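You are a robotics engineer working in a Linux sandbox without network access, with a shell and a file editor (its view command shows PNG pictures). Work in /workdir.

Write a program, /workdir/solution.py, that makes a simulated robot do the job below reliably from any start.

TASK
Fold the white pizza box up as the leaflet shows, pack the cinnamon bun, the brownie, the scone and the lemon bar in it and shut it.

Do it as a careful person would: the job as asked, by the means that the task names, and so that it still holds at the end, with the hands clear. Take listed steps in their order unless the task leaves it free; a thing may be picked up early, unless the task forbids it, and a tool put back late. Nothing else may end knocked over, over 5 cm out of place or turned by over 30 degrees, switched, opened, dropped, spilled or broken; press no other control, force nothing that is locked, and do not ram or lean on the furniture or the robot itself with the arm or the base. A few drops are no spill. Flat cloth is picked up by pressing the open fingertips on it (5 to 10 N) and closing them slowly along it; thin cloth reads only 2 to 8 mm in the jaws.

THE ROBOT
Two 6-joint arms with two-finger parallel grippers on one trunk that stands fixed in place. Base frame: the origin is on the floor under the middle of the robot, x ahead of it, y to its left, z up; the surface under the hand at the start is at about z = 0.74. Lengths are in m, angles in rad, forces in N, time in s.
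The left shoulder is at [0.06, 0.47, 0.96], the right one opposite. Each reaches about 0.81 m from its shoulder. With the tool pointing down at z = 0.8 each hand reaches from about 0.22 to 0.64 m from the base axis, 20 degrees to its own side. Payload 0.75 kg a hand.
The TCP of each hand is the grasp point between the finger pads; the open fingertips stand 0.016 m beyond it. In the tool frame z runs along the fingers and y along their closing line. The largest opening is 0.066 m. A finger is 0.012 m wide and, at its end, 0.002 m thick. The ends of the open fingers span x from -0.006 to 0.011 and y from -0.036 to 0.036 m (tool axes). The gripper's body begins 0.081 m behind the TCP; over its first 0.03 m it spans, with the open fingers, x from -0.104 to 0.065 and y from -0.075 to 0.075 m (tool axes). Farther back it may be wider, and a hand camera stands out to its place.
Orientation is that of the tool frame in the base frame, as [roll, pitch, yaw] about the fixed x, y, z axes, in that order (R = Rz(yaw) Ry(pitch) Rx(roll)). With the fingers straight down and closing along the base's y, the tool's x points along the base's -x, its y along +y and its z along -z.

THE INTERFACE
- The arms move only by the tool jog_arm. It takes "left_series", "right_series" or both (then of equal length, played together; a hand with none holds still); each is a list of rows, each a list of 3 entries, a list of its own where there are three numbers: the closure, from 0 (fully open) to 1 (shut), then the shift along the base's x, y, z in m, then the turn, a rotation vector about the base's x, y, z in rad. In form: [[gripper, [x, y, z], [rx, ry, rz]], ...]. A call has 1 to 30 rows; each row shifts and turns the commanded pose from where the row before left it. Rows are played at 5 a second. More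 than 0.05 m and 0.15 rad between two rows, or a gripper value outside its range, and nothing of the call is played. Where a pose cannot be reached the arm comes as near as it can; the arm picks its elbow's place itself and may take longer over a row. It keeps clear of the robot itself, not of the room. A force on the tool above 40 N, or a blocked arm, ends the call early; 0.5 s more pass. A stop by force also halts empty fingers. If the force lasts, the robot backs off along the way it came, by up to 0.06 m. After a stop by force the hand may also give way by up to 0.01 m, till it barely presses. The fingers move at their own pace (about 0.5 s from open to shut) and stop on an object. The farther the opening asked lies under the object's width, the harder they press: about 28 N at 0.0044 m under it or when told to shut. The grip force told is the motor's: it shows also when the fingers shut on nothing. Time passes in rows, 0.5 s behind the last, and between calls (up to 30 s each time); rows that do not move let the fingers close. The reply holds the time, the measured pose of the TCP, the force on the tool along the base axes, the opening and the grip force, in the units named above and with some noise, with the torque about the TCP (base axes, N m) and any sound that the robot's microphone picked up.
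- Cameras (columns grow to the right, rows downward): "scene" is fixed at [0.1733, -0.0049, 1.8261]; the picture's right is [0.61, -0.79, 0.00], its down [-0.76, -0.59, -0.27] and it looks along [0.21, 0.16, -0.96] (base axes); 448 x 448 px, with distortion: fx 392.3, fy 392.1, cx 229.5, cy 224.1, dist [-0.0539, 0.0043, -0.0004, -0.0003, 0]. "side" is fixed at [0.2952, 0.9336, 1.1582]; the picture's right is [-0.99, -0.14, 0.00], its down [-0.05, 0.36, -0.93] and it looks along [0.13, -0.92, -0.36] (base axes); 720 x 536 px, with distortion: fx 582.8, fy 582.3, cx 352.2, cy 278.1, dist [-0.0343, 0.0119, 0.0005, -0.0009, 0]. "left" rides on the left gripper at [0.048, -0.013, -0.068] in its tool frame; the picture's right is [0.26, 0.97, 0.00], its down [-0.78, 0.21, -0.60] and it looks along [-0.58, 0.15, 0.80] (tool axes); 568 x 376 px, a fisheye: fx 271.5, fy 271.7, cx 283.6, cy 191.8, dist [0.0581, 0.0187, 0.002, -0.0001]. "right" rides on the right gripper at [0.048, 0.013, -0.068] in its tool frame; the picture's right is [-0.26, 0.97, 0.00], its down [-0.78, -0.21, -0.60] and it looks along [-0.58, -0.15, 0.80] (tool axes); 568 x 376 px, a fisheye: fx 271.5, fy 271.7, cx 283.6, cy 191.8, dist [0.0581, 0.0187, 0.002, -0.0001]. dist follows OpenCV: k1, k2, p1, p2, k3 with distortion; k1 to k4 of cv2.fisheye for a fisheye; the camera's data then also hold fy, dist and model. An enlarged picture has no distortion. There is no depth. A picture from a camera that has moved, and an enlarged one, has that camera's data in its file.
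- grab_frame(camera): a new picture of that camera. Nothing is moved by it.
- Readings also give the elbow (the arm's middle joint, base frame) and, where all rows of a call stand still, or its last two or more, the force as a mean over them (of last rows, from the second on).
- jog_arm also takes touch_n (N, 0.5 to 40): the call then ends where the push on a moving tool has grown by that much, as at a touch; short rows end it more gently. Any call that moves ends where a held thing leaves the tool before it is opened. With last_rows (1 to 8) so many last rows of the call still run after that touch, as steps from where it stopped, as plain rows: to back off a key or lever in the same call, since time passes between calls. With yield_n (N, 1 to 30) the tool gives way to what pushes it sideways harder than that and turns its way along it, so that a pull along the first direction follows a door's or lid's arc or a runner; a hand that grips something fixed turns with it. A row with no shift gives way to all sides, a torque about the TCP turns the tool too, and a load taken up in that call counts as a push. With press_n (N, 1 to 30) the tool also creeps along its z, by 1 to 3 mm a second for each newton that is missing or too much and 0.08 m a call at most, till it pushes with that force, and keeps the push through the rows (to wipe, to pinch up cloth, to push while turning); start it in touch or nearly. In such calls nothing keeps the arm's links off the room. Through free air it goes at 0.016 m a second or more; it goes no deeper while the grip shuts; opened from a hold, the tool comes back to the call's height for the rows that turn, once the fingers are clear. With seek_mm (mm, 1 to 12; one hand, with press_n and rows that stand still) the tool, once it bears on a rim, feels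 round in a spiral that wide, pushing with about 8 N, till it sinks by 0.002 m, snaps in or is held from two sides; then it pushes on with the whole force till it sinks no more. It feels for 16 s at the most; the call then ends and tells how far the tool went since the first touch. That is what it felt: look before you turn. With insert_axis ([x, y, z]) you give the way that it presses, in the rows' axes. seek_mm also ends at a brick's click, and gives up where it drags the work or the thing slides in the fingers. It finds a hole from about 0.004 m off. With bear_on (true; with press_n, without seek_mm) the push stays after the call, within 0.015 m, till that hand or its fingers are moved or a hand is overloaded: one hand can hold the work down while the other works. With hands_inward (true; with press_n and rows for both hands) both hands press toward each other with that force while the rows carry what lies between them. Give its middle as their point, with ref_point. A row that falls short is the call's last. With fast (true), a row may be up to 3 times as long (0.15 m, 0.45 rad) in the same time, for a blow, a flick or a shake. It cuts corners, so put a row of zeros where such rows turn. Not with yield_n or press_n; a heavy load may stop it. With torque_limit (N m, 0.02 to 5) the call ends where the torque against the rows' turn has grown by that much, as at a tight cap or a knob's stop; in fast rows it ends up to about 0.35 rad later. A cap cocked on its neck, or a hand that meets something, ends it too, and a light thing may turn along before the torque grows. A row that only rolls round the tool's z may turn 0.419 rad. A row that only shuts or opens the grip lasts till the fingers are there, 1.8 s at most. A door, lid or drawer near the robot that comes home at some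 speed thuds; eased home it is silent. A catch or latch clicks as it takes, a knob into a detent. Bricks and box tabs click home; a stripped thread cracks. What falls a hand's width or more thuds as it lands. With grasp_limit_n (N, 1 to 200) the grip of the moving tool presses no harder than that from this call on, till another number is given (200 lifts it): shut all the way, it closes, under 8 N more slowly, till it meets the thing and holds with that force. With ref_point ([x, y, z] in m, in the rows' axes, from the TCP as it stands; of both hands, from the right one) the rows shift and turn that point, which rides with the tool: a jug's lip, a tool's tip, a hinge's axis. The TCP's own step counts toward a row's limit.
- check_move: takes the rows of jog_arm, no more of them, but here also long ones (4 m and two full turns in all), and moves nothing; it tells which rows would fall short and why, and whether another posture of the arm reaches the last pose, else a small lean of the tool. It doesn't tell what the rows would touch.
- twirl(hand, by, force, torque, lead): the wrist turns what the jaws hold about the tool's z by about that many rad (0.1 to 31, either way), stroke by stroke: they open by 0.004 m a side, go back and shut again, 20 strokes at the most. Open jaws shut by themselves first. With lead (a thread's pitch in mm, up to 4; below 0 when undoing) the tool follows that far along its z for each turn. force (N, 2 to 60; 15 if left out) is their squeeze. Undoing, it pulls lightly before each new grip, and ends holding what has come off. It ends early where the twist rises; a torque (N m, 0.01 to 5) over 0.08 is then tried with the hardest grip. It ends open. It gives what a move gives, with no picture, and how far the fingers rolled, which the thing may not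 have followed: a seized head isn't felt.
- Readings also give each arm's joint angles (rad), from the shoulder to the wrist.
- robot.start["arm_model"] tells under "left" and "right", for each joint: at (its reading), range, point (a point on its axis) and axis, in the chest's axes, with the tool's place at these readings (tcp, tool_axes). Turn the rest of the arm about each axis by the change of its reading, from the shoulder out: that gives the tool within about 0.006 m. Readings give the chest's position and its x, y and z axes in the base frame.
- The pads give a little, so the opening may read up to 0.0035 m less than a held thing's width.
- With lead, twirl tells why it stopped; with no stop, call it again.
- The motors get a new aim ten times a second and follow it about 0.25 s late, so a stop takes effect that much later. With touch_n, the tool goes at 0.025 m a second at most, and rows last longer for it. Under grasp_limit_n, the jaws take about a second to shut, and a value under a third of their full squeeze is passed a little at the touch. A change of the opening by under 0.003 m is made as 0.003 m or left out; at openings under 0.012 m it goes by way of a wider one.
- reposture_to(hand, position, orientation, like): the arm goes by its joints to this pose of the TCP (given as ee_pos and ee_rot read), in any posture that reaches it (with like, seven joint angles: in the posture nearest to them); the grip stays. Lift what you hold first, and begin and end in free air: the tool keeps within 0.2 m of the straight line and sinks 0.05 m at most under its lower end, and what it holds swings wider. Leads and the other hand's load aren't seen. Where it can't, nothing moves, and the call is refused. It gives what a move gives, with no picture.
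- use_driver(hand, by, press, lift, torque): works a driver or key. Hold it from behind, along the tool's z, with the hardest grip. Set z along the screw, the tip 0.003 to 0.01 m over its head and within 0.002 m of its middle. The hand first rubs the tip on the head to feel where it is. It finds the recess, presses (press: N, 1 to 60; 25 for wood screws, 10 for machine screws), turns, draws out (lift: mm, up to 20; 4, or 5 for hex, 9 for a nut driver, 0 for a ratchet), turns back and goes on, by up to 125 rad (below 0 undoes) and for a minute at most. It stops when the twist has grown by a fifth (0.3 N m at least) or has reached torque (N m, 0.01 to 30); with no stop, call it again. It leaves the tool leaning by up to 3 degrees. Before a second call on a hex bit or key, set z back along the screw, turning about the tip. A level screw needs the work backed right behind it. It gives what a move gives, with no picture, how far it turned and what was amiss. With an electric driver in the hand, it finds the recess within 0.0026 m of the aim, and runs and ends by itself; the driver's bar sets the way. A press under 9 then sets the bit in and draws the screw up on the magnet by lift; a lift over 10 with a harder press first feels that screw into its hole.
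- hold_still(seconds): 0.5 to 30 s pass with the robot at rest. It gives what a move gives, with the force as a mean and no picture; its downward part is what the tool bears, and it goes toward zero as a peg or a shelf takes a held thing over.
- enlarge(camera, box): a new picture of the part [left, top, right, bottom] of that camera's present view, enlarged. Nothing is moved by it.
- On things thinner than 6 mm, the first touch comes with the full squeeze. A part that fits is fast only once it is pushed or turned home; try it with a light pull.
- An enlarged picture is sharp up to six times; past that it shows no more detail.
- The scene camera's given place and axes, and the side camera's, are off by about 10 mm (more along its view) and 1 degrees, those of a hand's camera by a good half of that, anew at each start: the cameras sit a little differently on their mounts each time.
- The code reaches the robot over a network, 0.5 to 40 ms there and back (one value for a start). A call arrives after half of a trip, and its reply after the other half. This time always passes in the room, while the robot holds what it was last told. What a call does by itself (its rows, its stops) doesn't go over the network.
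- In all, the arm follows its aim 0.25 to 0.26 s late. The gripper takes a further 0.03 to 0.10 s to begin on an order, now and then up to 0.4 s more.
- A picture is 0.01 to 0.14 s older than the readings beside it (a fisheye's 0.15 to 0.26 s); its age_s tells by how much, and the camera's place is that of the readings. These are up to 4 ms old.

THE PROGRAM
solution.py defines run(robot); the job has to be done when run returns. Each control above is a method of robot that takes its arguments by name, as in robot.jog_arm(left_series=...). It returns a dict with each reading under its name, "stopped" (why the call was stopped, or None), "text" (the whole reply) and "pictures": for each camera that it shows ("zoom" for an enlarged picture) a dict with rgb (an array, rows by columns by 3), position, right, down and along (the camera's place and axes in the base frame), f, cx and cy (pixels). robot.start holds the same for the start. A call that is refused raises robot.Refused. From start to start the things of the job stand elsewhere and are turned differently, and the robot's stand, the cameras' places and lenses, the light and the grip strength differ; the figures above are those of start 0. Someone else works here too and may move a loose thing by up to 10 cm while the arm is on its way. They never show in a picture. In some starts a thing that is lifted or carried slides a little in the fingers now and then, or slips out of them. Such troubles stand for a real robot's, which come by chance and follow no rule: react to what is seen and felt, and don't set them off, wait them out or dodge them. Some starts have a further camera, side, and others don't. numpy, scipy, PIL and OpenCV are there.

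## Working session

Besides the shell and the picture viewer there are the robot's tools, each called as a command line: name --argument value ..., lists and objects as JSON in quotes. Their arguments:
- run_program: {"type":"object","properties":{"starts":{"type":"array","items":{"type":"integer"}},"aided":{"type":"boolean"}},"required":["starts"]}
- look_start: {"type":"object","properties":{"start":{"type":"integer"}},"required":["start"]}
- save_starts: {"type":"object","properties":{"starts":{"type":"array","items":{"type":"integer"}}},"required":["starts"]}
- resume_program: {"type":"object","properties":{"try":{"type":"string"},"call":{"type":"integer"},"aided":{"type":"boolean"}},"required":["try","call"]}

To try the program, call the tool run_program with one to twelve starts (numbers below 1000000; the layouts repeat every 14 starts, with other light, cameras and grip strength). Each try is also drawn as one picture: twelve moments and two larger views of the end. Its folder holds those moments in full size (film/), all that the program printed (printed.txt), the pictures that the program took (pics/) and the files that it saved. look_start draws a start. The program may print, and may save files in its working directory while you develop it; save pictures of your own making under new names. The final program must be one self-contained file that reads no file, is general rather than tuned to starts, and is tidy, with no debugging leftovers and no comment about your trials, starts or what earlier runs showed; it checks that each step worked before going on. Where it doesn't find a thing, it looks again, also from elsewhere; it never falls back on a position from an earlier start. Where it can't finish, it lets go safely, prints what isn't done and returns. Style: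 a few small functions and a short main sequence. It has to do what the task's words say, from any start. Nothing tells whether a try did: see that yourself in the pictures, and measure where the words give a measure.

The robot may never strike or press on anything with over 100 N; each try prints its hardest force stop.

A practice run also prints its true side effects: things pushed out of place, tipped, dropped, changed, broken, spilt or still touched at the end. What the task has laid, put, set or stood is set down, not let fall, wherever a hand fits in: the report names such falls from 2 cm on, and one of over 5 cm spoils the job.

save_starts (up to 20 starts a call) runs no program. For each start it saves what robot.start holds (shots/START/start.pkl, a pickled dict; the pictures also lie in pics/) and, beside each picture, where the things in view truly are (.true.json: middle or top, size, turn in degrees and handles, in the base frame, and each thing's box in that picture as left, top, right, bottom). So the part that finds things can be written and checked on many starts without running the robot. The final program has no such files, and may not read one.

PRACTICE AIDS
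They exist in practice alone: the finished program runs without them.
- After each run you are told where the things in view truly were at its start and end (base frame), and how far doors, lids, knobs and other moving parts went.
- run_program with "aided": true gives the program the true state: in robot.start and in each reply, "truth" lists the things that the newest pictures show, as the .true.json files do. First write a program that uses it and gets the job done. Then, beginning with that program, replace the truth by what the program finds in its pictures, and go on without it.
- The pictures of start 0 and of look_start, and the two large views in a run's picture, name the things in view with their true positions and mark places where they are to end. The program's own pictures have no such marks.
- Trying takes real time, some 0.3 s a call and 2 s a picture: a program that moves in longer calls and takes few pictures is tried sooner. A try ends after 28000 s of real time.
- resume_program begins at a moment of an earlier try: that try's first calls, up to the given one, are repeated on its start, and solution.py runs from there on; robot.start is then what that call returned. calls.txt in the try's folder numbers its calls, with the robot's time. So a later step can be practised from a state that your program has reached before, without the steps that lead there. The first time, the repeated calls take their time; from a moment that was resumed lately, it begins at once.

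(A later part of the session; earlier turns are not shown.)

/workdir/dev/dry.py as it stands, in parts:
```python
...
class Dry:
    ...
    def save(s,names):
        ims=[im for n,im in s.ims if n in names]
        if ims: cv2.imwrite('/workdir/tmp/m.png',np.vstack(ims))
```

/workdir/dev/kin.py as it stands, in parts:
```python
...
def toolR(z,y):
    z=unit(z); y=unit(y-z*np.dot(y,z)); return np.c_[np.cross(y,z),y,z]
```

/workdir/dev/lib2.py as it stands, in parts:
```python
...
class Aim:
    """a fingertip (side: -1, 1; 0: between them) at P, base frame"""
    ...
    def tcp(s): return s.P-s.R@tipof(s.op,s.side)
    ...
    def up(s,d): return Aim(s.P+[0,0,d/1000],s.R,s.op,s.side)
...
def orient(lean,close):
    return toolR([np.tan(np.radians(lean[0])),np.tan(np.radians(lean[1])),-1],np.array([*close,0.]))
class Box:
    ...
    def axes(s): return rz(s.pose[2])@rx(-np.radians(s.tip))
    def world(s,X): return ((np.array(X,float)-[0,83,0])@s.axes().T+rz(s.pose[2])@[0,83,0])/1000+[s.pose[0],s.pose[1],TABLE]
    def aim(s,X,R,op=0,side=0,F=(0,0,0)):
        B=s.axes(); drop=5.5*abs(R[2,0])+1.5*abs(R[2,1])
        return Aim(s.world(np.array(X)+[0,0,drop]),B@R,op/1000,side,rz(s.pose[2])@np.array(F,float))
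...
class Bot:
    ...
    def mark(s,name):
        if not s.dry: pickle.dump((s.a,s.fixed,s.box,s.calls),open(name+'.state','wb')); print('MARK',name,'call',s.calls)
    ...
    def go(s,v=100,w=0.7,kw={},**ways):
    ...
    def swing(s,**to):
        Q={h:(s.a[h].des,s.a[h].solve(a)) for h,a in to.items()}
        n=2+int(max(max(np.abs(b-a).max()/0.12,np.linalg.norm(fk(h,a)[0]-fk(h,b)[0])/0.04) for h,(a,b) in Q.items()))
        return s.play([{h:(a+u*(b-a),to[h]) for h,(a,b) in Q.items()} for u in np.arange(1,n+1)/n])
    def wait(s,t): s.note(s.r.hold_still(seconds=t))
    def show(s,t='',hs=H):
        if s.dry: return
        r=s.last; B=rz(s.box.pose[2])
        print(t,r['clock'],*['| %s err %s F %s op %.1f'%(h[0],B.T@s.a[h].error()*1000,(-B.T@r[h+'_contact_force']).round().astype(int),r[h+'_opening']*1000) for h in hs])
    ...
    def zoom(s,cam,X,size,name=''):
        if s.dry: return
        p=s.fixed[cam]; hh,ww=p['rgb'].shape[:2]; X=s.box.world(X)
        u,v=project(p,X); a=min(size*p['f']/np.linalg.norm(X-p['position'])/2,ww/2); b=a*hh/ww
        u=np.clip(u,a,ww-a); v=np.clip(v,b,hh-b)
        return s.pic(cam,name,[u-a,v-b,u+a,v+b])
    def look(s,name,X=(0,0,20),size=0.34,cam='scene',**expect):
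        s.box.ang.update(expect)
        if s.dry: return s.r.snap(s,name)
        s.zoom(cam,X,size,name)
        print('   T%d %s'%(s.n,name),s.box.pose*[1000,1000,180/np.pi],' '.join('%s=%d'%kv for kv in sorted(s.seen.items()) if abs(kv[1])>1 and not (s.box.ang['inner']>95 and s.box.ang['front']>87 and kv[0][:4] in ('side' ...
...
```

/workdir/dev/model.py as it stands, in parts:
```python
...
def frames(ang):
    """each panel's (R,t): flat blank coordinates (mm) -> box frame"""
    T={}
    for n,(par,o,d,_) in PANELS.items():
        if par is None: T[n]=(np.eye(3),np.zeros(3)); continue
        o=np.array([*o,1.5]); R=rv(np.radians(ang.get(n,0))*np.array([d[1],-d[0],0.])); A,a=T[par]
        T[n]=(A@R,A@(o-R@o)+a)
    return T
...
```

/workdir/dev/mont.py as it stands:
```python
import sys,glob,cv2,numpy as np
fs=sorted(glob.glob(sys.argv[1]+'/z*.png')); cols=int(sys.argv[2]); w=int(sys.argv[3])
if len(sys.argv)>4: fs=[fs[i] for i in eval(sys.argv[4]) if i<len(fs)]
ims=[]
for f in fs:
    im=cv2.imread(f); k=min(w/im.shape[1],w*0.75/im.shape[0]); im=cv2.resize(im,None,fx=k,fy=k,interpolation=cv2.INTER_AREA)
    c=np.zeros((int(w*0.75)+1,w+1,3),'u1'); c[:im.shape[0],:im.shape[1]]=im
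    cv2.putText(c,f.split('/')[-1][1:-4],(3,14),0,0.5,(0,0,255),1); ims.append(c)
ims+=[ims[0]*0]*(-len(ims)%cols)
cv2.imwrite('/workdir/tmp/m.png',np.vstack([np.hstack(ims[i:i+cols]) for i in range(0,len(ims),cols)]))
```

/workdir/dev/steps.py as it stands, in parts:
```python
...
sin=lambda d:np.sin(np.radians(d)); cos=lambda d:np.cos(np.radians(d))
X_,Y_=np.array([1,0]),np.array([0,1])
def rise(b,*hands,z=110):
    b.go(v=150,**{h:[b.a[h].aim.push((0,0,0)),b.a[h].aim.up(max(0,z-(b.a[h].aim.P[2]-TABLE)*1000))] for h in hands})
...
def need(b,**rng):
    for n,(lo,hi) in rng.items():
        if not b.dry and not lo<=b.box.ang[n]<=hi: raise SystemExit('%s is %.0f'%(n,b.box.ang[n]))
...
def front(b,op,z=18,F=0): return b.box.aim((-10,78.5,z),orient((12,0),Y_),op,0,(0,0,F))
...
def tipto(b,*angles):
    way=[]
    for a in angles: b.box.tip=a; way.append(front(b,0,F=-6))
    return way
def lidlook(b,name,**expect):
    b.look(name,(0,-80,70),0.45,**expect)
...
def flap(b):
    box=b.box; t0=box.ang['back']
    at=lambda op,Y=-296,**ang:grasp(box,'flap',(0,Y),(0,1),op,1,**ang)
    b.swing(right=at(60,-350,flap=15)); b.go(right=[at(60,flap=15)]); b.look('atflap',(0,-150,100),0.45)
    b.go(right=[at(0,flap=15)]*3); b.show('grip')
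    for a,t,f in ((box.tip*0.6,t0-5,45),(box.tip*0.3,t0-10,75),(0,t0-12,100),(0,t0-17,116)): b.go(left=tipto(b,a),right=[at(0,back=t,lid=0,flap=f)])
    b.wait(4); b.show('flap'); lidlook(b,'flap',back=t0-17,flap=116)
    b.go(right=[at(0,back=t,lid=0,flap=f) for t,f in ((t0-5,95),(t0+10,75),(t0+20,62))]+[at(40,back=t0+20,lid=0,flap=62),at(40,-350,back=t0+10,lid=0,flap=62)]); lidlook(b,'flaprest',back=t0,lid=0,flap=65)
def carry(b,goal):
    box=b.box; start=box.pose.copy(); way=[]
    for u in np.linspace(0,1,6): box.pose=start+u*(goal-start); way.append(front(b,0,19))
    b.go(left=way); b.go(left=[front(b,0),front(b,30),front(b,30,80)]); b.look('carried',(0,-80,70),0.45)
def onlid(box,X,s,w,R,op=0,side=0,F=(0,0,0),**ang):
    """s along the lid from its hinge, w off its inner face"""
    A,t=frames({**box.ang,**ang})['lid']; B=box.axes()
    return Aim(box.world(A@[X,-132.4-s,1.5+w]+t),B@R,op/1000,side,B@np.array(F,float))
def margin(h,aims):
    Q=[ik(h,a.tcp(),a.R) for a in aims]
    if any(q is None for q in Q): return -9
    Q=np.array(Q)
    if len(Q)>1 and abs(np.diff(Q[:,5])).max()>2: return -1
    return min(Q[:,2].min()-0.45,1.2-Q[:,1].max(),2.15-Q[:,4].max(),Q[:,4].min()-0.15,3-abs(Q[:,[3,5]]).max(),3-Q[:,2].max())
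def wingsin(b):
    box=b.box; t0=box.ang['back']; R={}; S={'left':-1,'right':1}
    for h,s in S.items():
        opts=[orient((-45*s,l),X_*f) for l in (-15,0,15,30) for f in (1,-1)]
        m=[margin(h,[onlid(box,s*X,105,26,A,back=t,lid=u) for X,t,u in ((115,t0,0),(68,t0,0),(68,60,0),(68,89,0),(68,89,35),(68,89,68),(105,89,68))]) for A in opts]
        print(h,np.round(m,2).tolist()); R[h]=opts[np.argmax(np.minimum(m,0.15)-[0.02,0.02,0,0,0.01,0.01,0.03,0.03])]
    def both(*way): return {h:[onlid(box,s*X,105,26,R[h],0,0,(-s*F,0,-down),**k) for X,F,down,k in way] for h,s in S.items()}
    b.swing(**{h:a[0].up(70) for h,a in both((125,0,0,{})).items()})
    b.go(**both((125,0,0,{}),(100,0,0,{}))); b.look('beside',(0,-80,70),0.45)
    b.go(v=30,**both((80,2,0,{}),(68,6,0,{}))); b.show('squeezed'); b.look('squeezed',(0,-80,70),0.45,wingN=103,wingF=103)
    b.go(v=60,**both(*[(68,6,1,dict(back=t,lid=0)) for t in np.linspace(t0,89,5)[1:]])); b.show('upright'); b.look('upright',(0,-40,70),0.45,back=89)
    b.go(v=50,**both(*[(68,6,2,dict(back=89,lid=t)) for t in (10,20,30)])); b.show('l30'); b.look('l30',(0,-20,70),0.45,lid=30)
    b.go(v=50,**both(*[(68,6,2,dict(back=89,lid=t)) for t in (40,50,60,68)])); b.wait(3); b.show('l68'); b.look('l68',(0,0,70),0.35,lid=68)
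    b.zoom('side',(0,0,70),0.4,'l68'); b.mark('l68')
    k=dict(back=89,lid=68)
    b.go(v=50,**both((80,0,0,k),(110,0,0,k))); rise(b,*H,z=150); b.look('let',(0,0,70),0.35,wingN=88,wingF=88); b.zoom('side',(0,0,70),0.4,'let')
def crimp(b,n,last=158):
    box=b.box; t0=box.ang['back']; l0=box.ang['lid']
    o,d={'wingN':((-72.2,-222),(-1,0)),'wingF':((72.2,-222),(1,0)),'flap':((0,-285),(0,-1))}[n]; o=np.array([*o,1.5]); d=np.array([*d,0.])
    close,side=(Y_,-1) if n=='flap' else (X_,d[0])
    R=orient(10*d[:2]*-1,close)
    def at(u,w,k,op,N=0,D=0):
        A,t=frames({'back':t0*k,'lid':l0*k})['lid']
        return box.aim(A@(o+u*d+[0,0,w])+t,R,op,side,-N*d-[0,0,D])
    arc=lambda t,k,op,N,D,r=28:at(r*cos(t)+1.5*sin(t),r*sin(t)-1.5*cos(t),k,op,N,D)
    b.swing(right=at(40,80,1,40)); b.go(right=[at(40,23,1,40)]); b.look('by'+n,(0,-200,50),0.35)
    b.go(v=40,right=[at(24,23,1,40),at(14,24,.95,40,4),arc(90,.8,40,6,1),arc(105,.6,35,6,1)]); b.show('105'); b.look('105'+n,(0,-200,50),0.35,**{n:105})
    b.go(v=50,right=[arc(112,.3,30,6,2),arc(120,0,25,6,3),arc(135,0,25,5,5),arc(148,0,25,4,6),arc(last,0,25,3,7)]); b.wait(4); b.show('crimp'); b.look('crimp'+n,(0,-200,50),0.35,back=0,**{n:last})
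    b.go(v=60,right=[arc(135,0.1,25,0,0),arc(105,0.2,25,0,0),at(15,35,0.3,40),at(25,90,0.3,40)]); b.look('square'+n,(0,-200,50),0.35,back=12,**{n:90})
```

View /workdir/tmp/m.png

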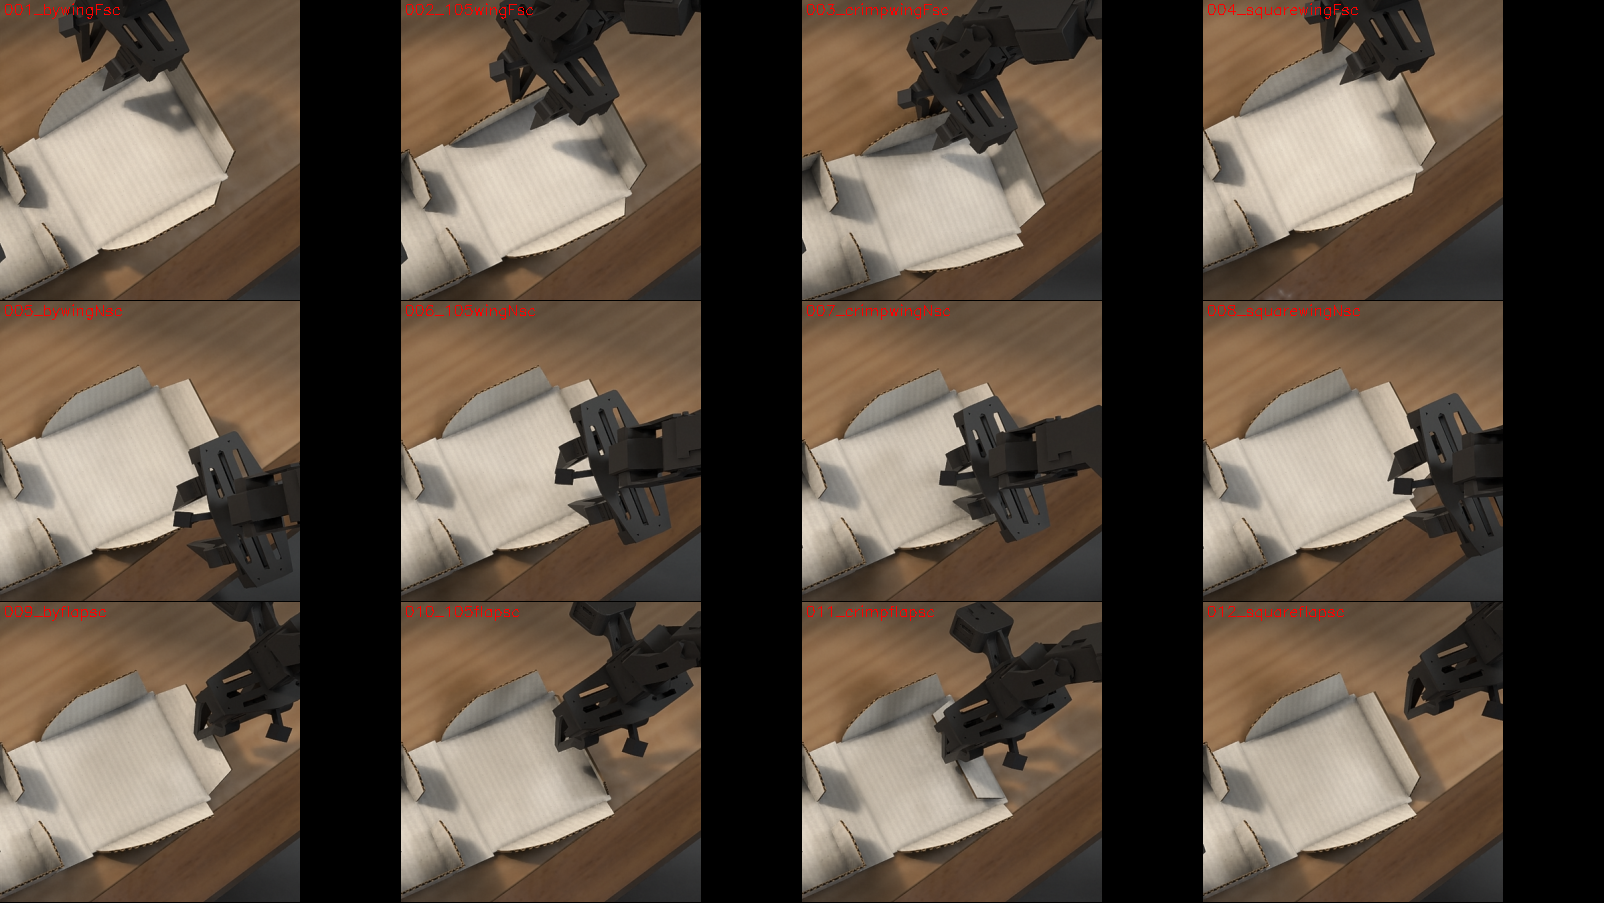

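```bash
cd /workdir; python3 - <<'E'
s=open('dev/steps.py').read()
i=s.index('def crimp(')
s=s[:i]+'''def crimp(b,n,last=158):
    box=b.box; flip=1
    o,d,g={'wingN':((-72.2,-236),(-1,0),40),'wingF':((72.2,-236),(1,0),40),'flap':((0,-285),(0,-1),90)}[n]
    o=np.array([*o,1.5]); d=np.array([*d,0.]); z=-d*sin(g)+np.array([0,cos(g),0]); up=np.array([0,0,1.])
    def at(u,w,rho,op,F=0,back=0):
        A,t=frames(box.ang)['lid']; B=box.axes()@A
        R=toolR(z,flip*(up+d*np.tan(np.radians(rho))/cos(g)**2*cos(g) if g<90 else up))
        return Aim(box.world(A@(o+(u+5*cos(g))*d+w*up-back*z)+t),B@R,op/1000,flip,-F*B@d)
    def arc(t,rho,gap,F):
        w=27*sin(t)-1.5*cos(t); return at(27*cos(t)+1.5*sin(t),w,rho,(w+1.5+gap)/cos(rho*(g<90)),F)
    m={}
    for flip in (1,-1):
        A=[at(38,24,35,50,back=60),at(38,24,35,50),arc(105,30,0,6),arc(158,4,0,0)]; m[flip]=margin('right',A); print(flip,m[flip],[ik('right',a.tcp(),a.R)[3:].round(1).tolist() for a in A])
    flip=max(m,key=m.get); away=60*(g<90)+15
    b.swing(right=at(38,24,35,50,back=away).up(20)); b.go(right=[at(38,24,35,50,back=away),at(38,24,35,50)]); b.look('by'+n,(0,-150,100),0.45)
    b.go(v=40,right=[arc(*a) for a in ((62,35,10,2),(75,35,6,5),(90,33,2,6),(105,30,0,6),(120,24,-1,4))]); b.show('120'); lidlook(b,'120'+n,**{n:120})
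    b.go(v=40,right=[arc(*a) for a in ((135,16,-1,3),(148,8,-1,2),(last,4,-1,1))]); b.wait(4); b.show('crimp'); lidlook(b,'crimp'+n,**{n:last})
    b.go(v=60,right=[at(-15,30,15,45),at(0,32,20,50),at(25,32,20,50),at(35,32,20,50,back=away)]); lidlook(b,'square'+n,**{n:90})
'''
open('dev/steps.py','w').write(s)
E
cat > tmp/d3.py <<'E'
import sys; sys.path.append('/workdir/dev')
from dry import *
from steps import *
r=Dry(); b=Bot(r,'/workdir/runs/043_start1/wingN.state')
for h,a in b.a.items(): r.st[h+'_joint angles']=np.insert(a.des*SG[h],2,0)
try:
    print(b.box.tip,b.box.ang['back'])
    b.go(left=tipto(b,14,18))
    for n in ('wingN','wingF'): crimp(b,n); b.go(right=[b.R.aim.up(50)])
    b.go(left=tipto(b,9)); flap(b); b.go(left=tipto(b,10,18));  crimp(b,'flap')
finally: r.save(sys.argv[1:])
E
python3 tmp/d3.py  | sed 's/l:0:f+.earNf[^ ]* //'
```

```text
8.27766736667229 36.34033822893904
1 0.24536017190577297 [[-1.1, 0.8, 1.9], [-1.4, 0.6, 2.2], [-1.5, 0.5, 2.2], [-1.6, 0.4, 2.8]]
-1 0.30428342997174307 [[-1.1, 0.9, -1.2], [-1.4, 0.6, -0.9], [-1.5, 0.5, -0.9], [-1.6, 0.5, -0.3]]
bywingN  xmax 507   3s  | l el1.36 p0.66 r-0.7..-0.6 r el2.32 p0.61 r-1.3..-0.9 | r:
120wingN xmax 507   5s  | l el1.42 p0.66 r-0.6..-0.6 r el2.55 p0.46 r-1.0..-0.8 | r:0:f+/lid,1:f+/wingN,1:f-/wingN,2:f+/flap
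crimpwingN xmax 507   9s  | l el1.42 p0.66 r-0.6..-0.6 r el2.55 p0.43 r-0.6..-0.3 | r:0:f+/lid,0:f-/wingN,2:f+/flap,2:f+/wingN,5:fish/flap
squarewingN xmax 507  12s  | l el1.42 p0.66 r-0.6..-0.6 r el2.55 p0.44 r-0.9..-0.5 | r:
1 0.06026655857656493 [[0.8, 2.1, 0.9], [0.7, 1.9, 0.8], [0.7, 1.8, 0.6], [0.7, 1.7, 0.1]]
-1 -0.0023827234367117534 [[0.8, 2.1, -2.3], [0.7, 1.9, -2.4], [0.7, 1.8, -2.5], [0.7, 1.7, -3.0]]Traceback (most recent call last):
  File "/workdir/tmp/d3.py", line 9, in <module>
    for n in ('wingN','wingF'): crimp(b,n); b.go(right=[b.R.aim.up(50)])
                                ~~~~~^^^^^
  File "/workdir/dev/steps.py", line 193, in crimp
    b.swing(right=at(38,24,35,50,back=away).up(20)); b.go(right=[at(38,24,35,50,back=away),at(38,24,35,50)]); b.look('by'+n,(0,-150,100),0.45)
    ~~~~~~~^^^^^^^^^^^^^^^^^^^^^^^^^^^^^^^^^^^^^^^^
  File "/workdir/dev/lib2.py", line 111, in swing
    Q={h:(s.a[h].des,s.a[h].solve(a)) for h,a in to.items()}
                     ~~~~~~~~~~~~^^^
  File "/workdir/dev/lib2.py", line 46, in solve
    if q is None or (q-s.off<LO).any() or (q-s.off>HI).any() or q[2]-s.off[2]<0.42: raise Unreachable('%s hand, %s %s'%(s.h,a.P*1000,q if q is None else q.round(2).tolist()))
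                                                                                    ^^^^^^^^^^^^^^^^^^^^^^^^^^^^^^^^^^^^^^^^^^^^^^^^^^^^^^^^^^^^^^^^^^^^^^^^^^^^^^^^^^^^^^^^^^
lib2.Unreachable: right hand, [ 530.4 -268.4  998.3] [0.11, 1.01, 0.4, 0.86, 2.22, 1.02]
```

```bash
cd /workdir; sed -i "s/'wingF':((72.2,-236),(1,0),40)/'wingF':((72.2,-240),(1,0),32)/; s/away=60\*(g<90)+15/away=30*(g<90)+15/; s/A=\[at(38,24,35,50,back=60)/A=[at(38,24,35,50,back=45)/" dev/steps.py
sed -i 's/tipto(b,14,18)/tipto(b,12)/' tmp/d3.py; python3 tmp/d3.py  | sed 's/l:0:f+.earNf[^ ]* //'
```

```text
8.27766736667229 36.34033822893904
1 -1 [[-1.4, 0.7, 2.4], [-1.8, 0.6, 2.7], [-2.1, 0.5, 2.8], [-2.3, 0.5, -2.8]]
-1 0.1972772473503599 [[-1.5, 0.7, -0.7], [-1.9, 0.6, -0.4], [-2.1, 0.5, -0.3], [-2.2, 0.5, 0.3]]
bywingN  xmax 504   4s  | l el1.33 p0.77 r-0.7..-0.7 r el2.32 p0.59 r-0.9..-0.4 | r:
120wingN xmax 504   5s  | l el1.33 p0.77 r-0.7..-0.7 r el2.69 p0.47 r-0.4..-0.1 | r:0:f+/lid,1:f+/wingN,1:f-/wingN,2:f+/flap
crimpwingN xmax 504  10s  | l el1.33 p0.77 r-0.7..-0.7 r el2.69 p0.47 r0.0..0.3 | r:0:f+/lid,0:f-/wingN,2:f+/flap,2:f+/wingN,5:fish/flap
squarewingN xmax 504  12s  | l el1.33 p0.77 r-0.7..-0.7 r el2.70 p0.47 r-0.4..0.2 | r:
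1 0.38929113118156033 [[0.8, 1.8, 0.6], [0.8, 1.6, 0.5], [0.8, 1.6, 0.4], [0.8, 1.5, -0.1]]
-1 -1 [[0.8, 1.8, -2.6], [0.8, 1.6, -2.6], [0.8, 1.6, -2.7], [0.8, 1.5, 3.1]]
bywingF  xmax 638  17s  | l el1.33 p0.77 r-0.7..-0.7 r el1.15 p0.73 r-0.8..0.6 | r:
120wingF xmax 607  19s  | l el1.33 p0.77 r-0.7..-0.7 r el1.36 p1.51 r0.3..0.5 | r:0:f-/lid,1:f+/wingF,1:f-/flap,2:f-/wingF
crimpwingF xmax 606  23s  | l el1.33 p0.77 r-0.7..-0.7 r el1.55 p1.49 r-0.1..0.2 | r:0:f+/wingF,0:f-/lid,2:f-/flap,2:f-/wingF,5:fish/flap
squarewingF xmax 672  26s  | l el1.33 p0.77 r-0.7..-0.7 r el1.16 p1.50 r0.0..0.3 | r:
atflap   xmax 503  29s  | l el1.28 p0.77 r-0.8..-0.7 r el1.07 p0.89 r0.1..0.4 | r:
flap     xmax 499  36s  | l el1.10 p0.84 r-0.9..-0.8 r el1.74 p0.88 r0.1..1.1 | r:0:f+/flap,0:f-/flap,8:f+/lid
flaprest xmax 499  39s  | l el1.10 p1.05 r-0.9..-0.9 r el1.51 p1.45 r0.9..1.1 | r:
1 0.7212419564190566 [[0.6, 1.2, 0.1], [0.7, 1.1, 0.1], [0.7, 0.9, 0.1], [0.7, 0.9, 0.1]]
-1 -0.04995235138127185 [[0.6, 1.2, -3.0], [0.7, 1.1, -3.0], [0.7, 0.9, -3.0], [0.7, 0.9, -3.0]]
byflap   xmax 507  41s  | l el1.20 p0.66 r-0.8..-0.6 r el1.60 p1.04 r0.1..0.9 | r:
120flap  xmax 507  43s  | l el1.42 p0.66 r-0.6..-0.6 r el2.08 p0.89 r0.1..0.1 | r:0:f+/flap,0:f-/lid,2:f-/flap
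crimpflap xmax 507  48s  | l el1.42 p0.66 r-0.6..-0.6 r el2.10 p0.85 r0.1..0.1 | r:0:f+/flap,0:f-/lid,2:f-/flap
squareflap xmax 507  50s  | l el1.42 p0.66 r-0.6..-0.6 r el2.04 p0.86 r0.1..0.2 | r:
```

```bash
cd /workdir; cat >> dev/steps.py <<'E'
def shut(b):
    box=b.box; t0=box.ang['back']+box.ang['lid']
    def at(t,F=0,s=128,off=0):
        lean=np.interp(t,(30,90,180),(55,45,12)); w=-3-off-25*np.tan(np.radians(max(0,113-lean-t)))
        return onlid(box,0,s,w,orient((0,lean),Y_),F=(0,0,-F),back=min(t,90),lid=max(0,t-90))
    b.swing(right=at(t0,s=190).up(10)); b.go(right=[at(t0,s=190,off=10),at(t0,off=10)]); lidlook(b,'behind')
    b.go(v=120,right=[at(t) for t in np.linspace(t0,90,5)]+[at(100),at(110,1)]); lidlook(b,'l20',back=90,lid=20)
    b.go(left=[front(b,30),front(b,30,70),box.aim((-10,200,90),orient((12,-20),Y_),30)])
    b.go(v=60,right=[at(t,2) for t in (120,130,140)]); b.look('l50',(0,0,70),0.35,lid=50); b.zoom('side',(0,0,70),0.35,'l50')
    b.go(v=60,right=[at(t,2) for t in (150,160,168)]); b.look('l78',(0,0,70),0.35,lid=78); b.zoom('side',(0,0,70),0.35,'l78')
    b.go(v=30,right=[at(175,3),at(180,6),at(180,14)]); b.wait(5); b.show('pressed'); b.look('l90',(0,0,70),0.35,lid=90); b.zoom('side',(0,0,70),0.35,'l90'); b.mark('pressed')
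    b.go(v=40,right=[at(180),at(170),at(160)]); rise(b,'right',z=180); b.wait(5); b.look('shut',(0,0,70),0.35); b.zoom('side',(0,0,70),0.35,'shut')
E
sed -i "s/crimp(b,'flap')/crimp(b,'flap'); b.go(left=tipto(b,0)); shut(b)/" tmp/d3.py; python3 tmp/d3.py  | sed 's/l:0:f+.earNf[^ ]* //' | tail -7
cat > solution.py <<'E'
import sys; sys.path.append('/workdir/dev')
from steps import *
def run(robot):
    b=Bot(robot,'/workdir/runs/043_start1/wingN.state')
    b.go(left=tipto(b,12)); lidlook(b,'t')
    for n in ('wingN','wingF'): crimp(b,n); b.go(right=[b.R.aim.up(50)]); b.mark('c'+n); need(b,**{n:(80,110)})
    b.go(left=tipto(b,9)); flap(b); b.go(left=tipto(b,10,16)); lidlook(b,'t'); b.mark('flap'); crimp(b,'flap'); b.go(left=tipto(b,0)); lidlook(b,'t'); b.mark('cflap'); need(b,flap=(80,110)); shut(b)
E
```

```text
squareflap xmax 507  50s  | l el1.42 p0.66 r-0.6..-0.6 r el2.04 p0.86 r0.1..0.2 | r:
behind   xmax 499  53s  | l el1.10 p0.77 r-0.9..-0.7 r el2.04 p0.92 r-1.0..0.2 | r:
l20      xmax 504  55s  | l el1.10 p1.05 r-0.9..-0.9 r el1.86 p0.65 r-1.0..0.3 | r:1:f+/lid,2:f-/lid
l50      xmax 528  59s  | l el1.07 p0.70 r-0.9..-0.2 r el1.55 p0.66 r0.3..0.7 | l: r:1:f+/lid,2:f-/lid
l78      xmax 528  60s  | l el1.73 p0.70 r-0.2..-0.2 r el1.30 p0.77 r0.8..0.9 | l: r:1:f+/lid,1:f-/lid
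l90      xmax 528  67s  | l el1.73 p0.70 r-0.2..-0.2 r el1.20 p0.90 r0.9..1.0 | l: r:1:f+/lid,1:f-/lid
shut     xmax 528  74s  | l el1.73 p0.70 r-0.2..-0.2 r el1.20 p0.85 r0.9..1.0 | l: r:
```

resume_program --try "043_start1" --call 167 --aided true

```text
start 1: the program crashed; ended at 317 s after 13 calls; force stops 0; side effects: bun box front is still touched; bun box inner is still touched; picture: runs/046_start1/film.png
truly, at the start (base frame, m): white pizza box middle [0.39, 0.006, 0.741], turned 180.0 degrees; cinnamon bun middle [0.442, 0.301, 0.762], turned 17.0 degrees; white pizza box inside top [0.39, 0.004, 0.743], turned 180.0 degrees; brownie middle [0.356, 0.277, 0.761], turned 23.0 degrees; scone middle [0.328, 0.365, 0.763], turned 37.0 degrees; lemon bar middle [0.414, 0.39, 0.76], turned 102.0 degrees; white pizza box right side middle [0.287, 0.006, 0.741], turned to -0.0 degrees (shut 90.0, open 0.0); white pizza box right back ear middle [0.287, -0.101, 0.741], turned to 0.0 degrees (shut 90.0, open 0.0); white pizza box right front ear middle [0.288, 0.114, 0.741], turned to -0.0 degrees (shut 90.0, open 0.0); white pizza box back wall middle [0.389, -0.101, 0.741], turned to -0.0 degrees (shut 90.0, open 0.0); white pizza box front wall middle [0.39, 0.113, 0.741], turned to -0.0 degrees (shut 90.0, open 0.0); white pizza box wall top middle [0.39, 0.142, 0.741], turned to -0.0 degrees (shut 90.0, open 0.0); white pizza box right lid wing middle [0.298, -0.206, 0.741], turned to 0.0 degrees (shut 90.0, open 0.0); white pizza box left side middle [0.492, 0.006, 0.741], turned to -0.0 degrees (shut 90.0, open 0.0); white pizza box inner wall middle [0.39, 0.171, 0.741], turned to 0.0 degrees (shut 90.0, open 0.0); white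 pizza box lid middle [0.389, -0.203, 0.741], turned to 0.0 degrees (shut 90.0, open 0.0)
truly, at the end (base frame, m): white pizza box middle [0.398, -0.061, 0.758], turned 171.0 degrees; cinnamon bun middle [0.442, 0.301, 0.762], turned 17.0 degrees; white pizza box inside top [0.398, -0.063, 0.759], turned 171.0 degrees; brownie middle [0.356, 0.277, 0.761], turned 23.0 degrees; scone middle [0.328, 0.365, 0.763], turned 37.0 degrees; lemon bar middle [0.414, 0.39, 0.76], turned 102.0 degrees; white pizza box inner wall middle [0.41, 0.017, 0.769], turned to 98.8 degrees (shut 90.0, open 0.0); white pizza box front wall middle [0.411, 0.023, 0.767], turned to 89.6 degrees (shut 90.0, open 0.0); white pizza box wall top middle [0.412, 0.025, 0.793], turned to 81.6 degrees (shut 90.0, open 0.0); white pizza box right front ear middle [0.364, 0.027, 0.768], turned to 89.6 degrees (shut 90.0, open 0.0); white pizza box right side middle [0.323, -0.044, 0.783], turned to 88.9 degrees (shut 90.0, open 0.0); white pizza box left side middle [0.475, -0.069, 0.783], turned to 88.9 degrees (shut 90.0, open 0.0); white pizza box right lid wing middle [0.293, -0.195, 0.886], turned to 59.7 degrees (shut 90.0, open 0.0); white pizza box right back ear middle [0.338, -0.125, 0.799], turned to 87.7 degrees (shut 90.0, open 0.0); white pizza box left back ear middle [0.434, -0.141, 0.799], turned to 88.2 degrees (shut 90.0, open 0.0); white pizza box lid flap middle [0.362, -0.279, 0.95], turned to 1.3 degrees (shut 90.0, open 0.0)
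truly, parts that move: white pizza box right side turns from 90 (shut) to 0 (open) degrees: -0 at the start, -0 to 88.9 on the way, 88.9 at the end; white pizza box right back ear turns from 90 (shut) to 0 (open) degrees: 0 at the start, 0 to 87.7 on the way, 87.7 at the end; white pizza box right front ear turns from 90 (shut) to 0 (open) degrees: -0 at the start, -0 to 89.8 on the way, 89.6 at the end; white pizza box back wall turns from 90 (shut) to 0 (open) degrees: -0 at the start, -1.8 to -0 on the way, -1.8 at the end; white pizza box front wall turns from 90 (shut) to 0 (open) degrees: -0 at the start, -0 to 90.2 on the way, 89.6 at the end; white pizza box wall top turns from 90 (shut) to 0 (open) degrees: -0 at the start, -0 to 81.9 on the way, 81.6 at the end; white pizza box right lid wing turns from 90 (shut) to 0 (open) degrees: 0 at the start, 0 to 109.2 on the way, 59.7 at the end; white pizza box left side turns from 90 (shut) to 0 (open) degrees: -0 at the start, -0 to 88.9 on the way, 88.9 at the end
   T1 t [398.  -65.1  -9.2] flap=1 wingN=59 ~back=36 tip 11
1 -1 [[-1.5, 0.7, 2.4], [-1.9, 0.6, 2.8], [-2.1, 0.5, 2.9], [-2.3, 0.5, -2.8]]
-1 0.18017719115800856 [[-1.5, 0.7, -0.7], [-1.9, 0.6, -0.3], [-2.1, 0.5, -0.2], [-2.3, 0.5, 0.4]]
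   T2 bywingN [397.7 -64.7  -9.2] flap=1 wingN=59 ~back=36 tip 11
120 306.2 | l err [-2.8  1.8 -2.4] F [-3  4 -1] op 8.3 | r err [ 5.7 -4.2  0.7] F [ 2  3 -2] op 27.3
   T3 120wingN [397.9 -64.4  -9.1] flap=1 wingN=59 ~back=46 tip 11
crimp 312.5 | l err [-2.   2.6 -1.5] F [-3  3 -1] op 8.3 | r err [-0.1 -3.3 -3.1] F [ 1 -1 -2] op 12.2
   T4 crimpwingN [397.8 -64.   -9.1] flap=1 lid=1 wingN=59 ~back=53 tip 11
   T5 squarewingN [397.5 -63.6  -9.1] flap=1 wingN=59 ~back=40 ~lid=-1 tip 11
MARK cwingN call 180
wingN is 60
```

```bash
cd /workdir; python3 dev/mont.py runs/046_start1 2 800 "[1,2,3,4]"
```

```text
(no output)
```

View /workdir/tmp/m.png

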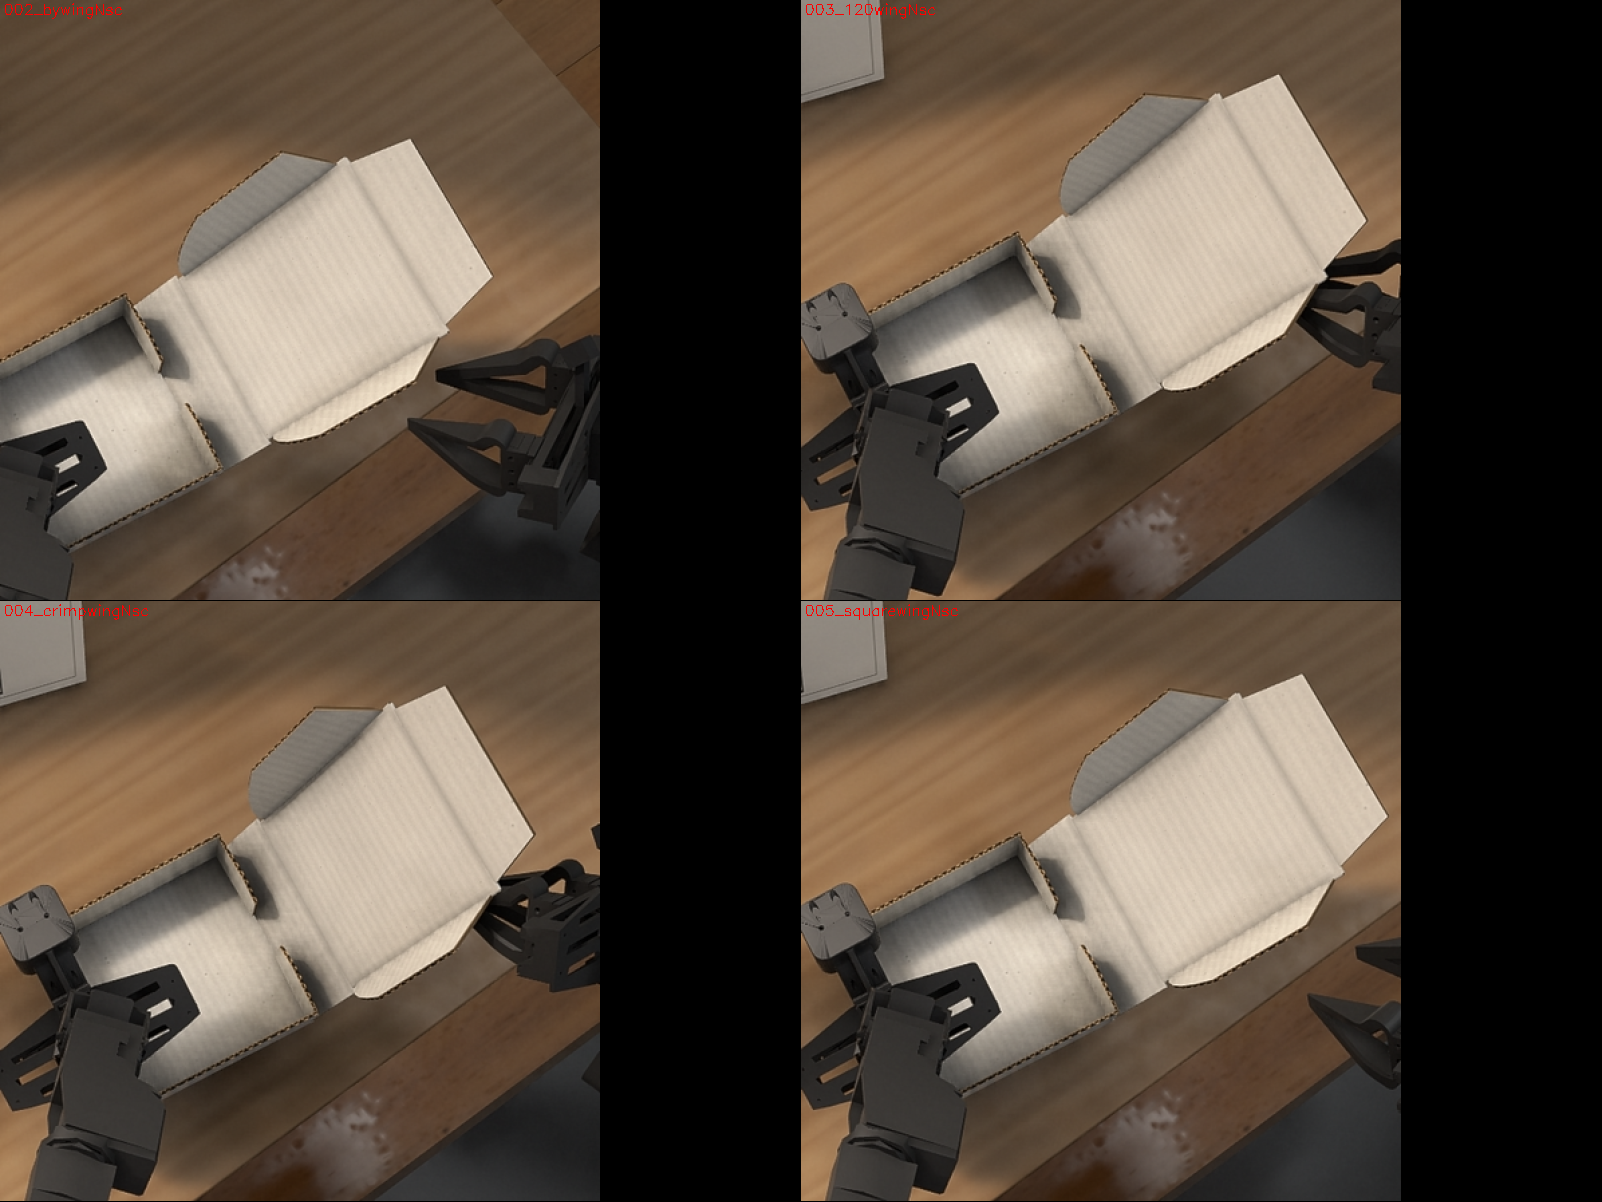

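```bash
cd /workdir; python3 - <<'E'
s=open('dev/steps.py').read()
i=s.index('def crimp(')
s=s[:i]+'''def crimp(b,last=158):
    box=b.box; t0=box.ang['back']; R=orient((0,10),Y_); n='flap'
    def at(u,w,k,op,N=0,D=0):
        A,t=frames({'back':t0*k})['lid']
        return box.aim(A@[0,-285-u,1.5+w]+t,R,op,-1,(0,N,-D))
    arc=lambda t,k,op,N,D,r=28:at(r*cos(t)+1.5*sin(t),r*sin(t)-1.5*cos(t),k,op,N,D)
    b.swing(right=at(40,80,1,40)); b.go(right=[at(40,23,1,40)]); b.look('by'+n,(0,-200,50),0.35)
    b.go(v=40,right=[at(24,23,1,40),at(14,24,.95,40,4),arc(90,.8,40,6,1),arc(105,.6,35,6,1)]); b.show('105'); b.look('105'+n,(0,-200,50),0.35,**{n:105})
    b.go(v=50,right=[arc(112,.3,30,6,2),arc(120,0,25,6,3),arc(135,0,25,5,5),arc(148,0,25,4,6),arc(last,0,25,3,7)]); b.wait(4); b.show('crimp'); b.look('crimp'+n,(0,-200,50),0.35,back=0,**{n:last})
    b.go(v=60,right=[arc(135,0.1,25,0,0),arc(105,0.2,25,0,0),at(15,35,0.3,40),at(25,90,0.3,40)]); b.look('square'+n,(0,-200,50),0.35,back=0,**{n:90})
def behind(box,t,s=128,off=0,F=0):
    e=t+box.tip; lean=np.interp(e,(30,90,180),(55,45,12)); w=-3-off-25*np.tan(np.radians(max(0,113-lean-e)))
    return onlid(box,0,s,w,orient((0,lean+box.tip),Y_),F=(0,0,-F),back=min(t,90),lid=max(0,t-90))
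def standlid(b):
    box=b.box
    b.go(left=tipto(b,6,12)); b.swing(right=behind(box,0,215).up(50)); b.go(right=[behind(box,0,195,8),behind(box,0,128,8)]); lidlook(b,'behind')
    for a,t in ((8,10),(4,20),(0,30)): b.go(left=tipto(b,a),right=[behind(box,t)])
    b.go(v=120,right=[behind(box,t) for t in (45,60,75,90,100,112,124)]); b.wait(4); lidlook(b,'l35',back=90,lid=34)
    b.go(v=120,right=[behind(box,t) for t in (110,90,75,60)]+[behind(box,60,128,40),behind(box,60,200,40)]); lidlook(b,'stands',back=42,lid=17)
def press(b):
    box=b.box; at=lambda t,F=0,off=0:behind(box,t,F=F,off=off)
    b.swing(right=at(155,off=70)); b.go(v=50,right=[at(155,off=15),at(160,1),at(168,3)]); b.look('l78',(0,0,70),0.35,lid=78); b.zoom('side',(0,0,70),0.35,'l78')
    b.go(v=30,right=[at(175,5),at(180,8),at(180,14)]); b.wait(5); b.show('pressed'); b.look('l90',(0,0,70),0.35,lid=90); b.zoom('side',(0,0,70),0.35,'l90'); b.mark('pressed')
    b.go(v=40,right=[at(180),at(170),at(160)]); rise(b,'right',z=180); b.wait(5); b.look('shut',(0,0,70),0.35); b.zoom('side',(0,0,70),0.35,'shut')
'''
s=s.replace("box=b.box; t0=box.ang['back']; R={}; S=","box=b.box; t0=box.ang['back']; l0=box.ang['lid']; R={}; S=")
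s=s.replace("((115,t0,0),(68,t0,0),(68,60,0),(68,89,0),(68,89,35),(68,89,68),(105,89,68))]) for A in opts]","((115,t0,l0),(68,t0,l0),(68,89,l0),(68,89,35),(68,89,68),(105,89,68))]) for A in opts]")
s=s.replace("dict(back=t,lid=0)) for t in np.linspace(t0,89,5)[1:]]","dict(back=t,lid=l0)) for t in np.linspace(t0,89,5)[1:]]")
s=s.replace("dict(back=89,lid=t)) for t in (10,20,30)","dict(back=89,lid=t)) for t in (24,30)")
open('dev/steps.py','w').write(s)
E
cat > tmp/d3.py <<'E'
import sys; sys.path.append('/workdir/dev')
from dry import *
from steps import *
r=Dry(); b=Bot(r,'/workdir/runs/045_start1/cflap.state')
for h,a in b.a.items(): r.st[h+'_joint angles']=np.insert(a.des*SG[h],2,0)
try:
    standlid(b); carry(b,np.array([.43,-.04,np.radians(-48)])); wingsin(b); press(b)
finally: r.save(sys.argv[1:])
E
python3 tmp/d3.py  | sed 's/l:0:f+.earNf[^ ]* //'
cat > solution.py <<'E'
import sys; sys.path.append('/workdir/dev')
from steps import *
def run(robot):
    b=Bot(robot,'/workdir/runs/045_start1/cflap.state')
    standlid(b); b.mark('stands'); carry(b,np.array([.43,-.04,np.radians(-48)])); b.mark('carried'); wingsin(b); b.mark('wingsin'); need(b,lid=(45,95)); press(b)
E
```

```text
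behind   xmax 502   5s 29:rail/table | l el1.22 p0.78 r-0.8..-0.7 r el2.32 p0.72 r-1.3..0.3 | r:7:f+/flap,7:f+/lid
l35      xmax 500  13s 20:rail/f+ | l el1.10 p0.82 r-0.8..-0.7 r el1.76 p0.61 r-1.3..0.6 | r:1:f+/lid,2:f-/lid
stands   xmax 496  16s  | l el1.10 p1.05 r-0.8..-0.8 r el1.84 p0.61 r-0.7..0.5 | r:
carried  xmax 561  18s  | l el0.72 p1.04 r-0.8..0.1 r el2.39 p1.00 r-0.5..-0.5 | l: r:
left [-1.0, 0.0, -0.06, -1.0, 0.18, -1.0, 0.44, 0.01]
right [-9.0, -9.0, -9.0, -9.0, 0.15, 0.11, 0.3, 0.28]
beside   xmax 490  25s  | l el0.76 p0.73 r0.1..0.6 r el1.71 p1.02 r-0.4..2.3 | l:6:f+/wingN,7:f-/wingN r:5:f-/wingF,7:f+/wingF
squeezed xmax 469  26s  | l el1.47 p0.73 r0.4..0.5 r el1.85 p1.16 r2.2..2.2 | l:0:f+/wingN,0:f-/wingN r:0:f+/wingF,0:f-/wingF
upright  xmax 560  28s  | l el1.50 p0.51 r0.5..0.6 r el1.31 p1.17 r2.2..2.5 | l:0:f+/wingN,0:f-/wingN,3:f+/lid r:0:f+/wingF,0:f-/wingF,3:f-/lid
l30      xmax 575  29s  | l el1.73 p0.46 r0.5..0.6 r el1.20 p1.28 r2.5..2.5 | l:0:f+/wingN,0:f-/wingN,3:f+/lid r:0:f+/wingF,0:f-/wingF,3:f-/lid
l68      xmax 599  34s  | l el1.77 p0.36 r0.1..0.5 r el0.98 p1.27 r2.5..2.5 | l:0:f+/wingN,0:f-/wingN,3:f+/lid r:0:f+/wingF,0:f-/wingF,3:f-/lid
let      xmax 627  36s 13:d405/platform | l el1.84 p0.36 r-0.2..0.5 r el0.81 p1.28 r2.5..2.6 | l: r:
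l78      xmax 535  40s  | l el1.96 p0.40 r0.5..0.5 r el0.87 p0.86 r1.7..2.5 | l: r:0:f+/lid,0:f-/lid
l90      xmax 544  46s  | l el1.96 p0.40 r0.5..0.5 r el0.90 p0.98 r1.7..1.7 | l: r:0:f+/lid,0:f-/lid
shut     xmax 526  54s  | l el1.96 p0.40 r0.5..0.5 r el0.90 p0.89 r1.7..1.7 | l: r:
```

```bash
cd /workdir; sed -i 's/(45,60,75,90,100,112,124)/(45,60,75,90,100,110,119)/' dev/steps.py
```

```text
(no output)
```

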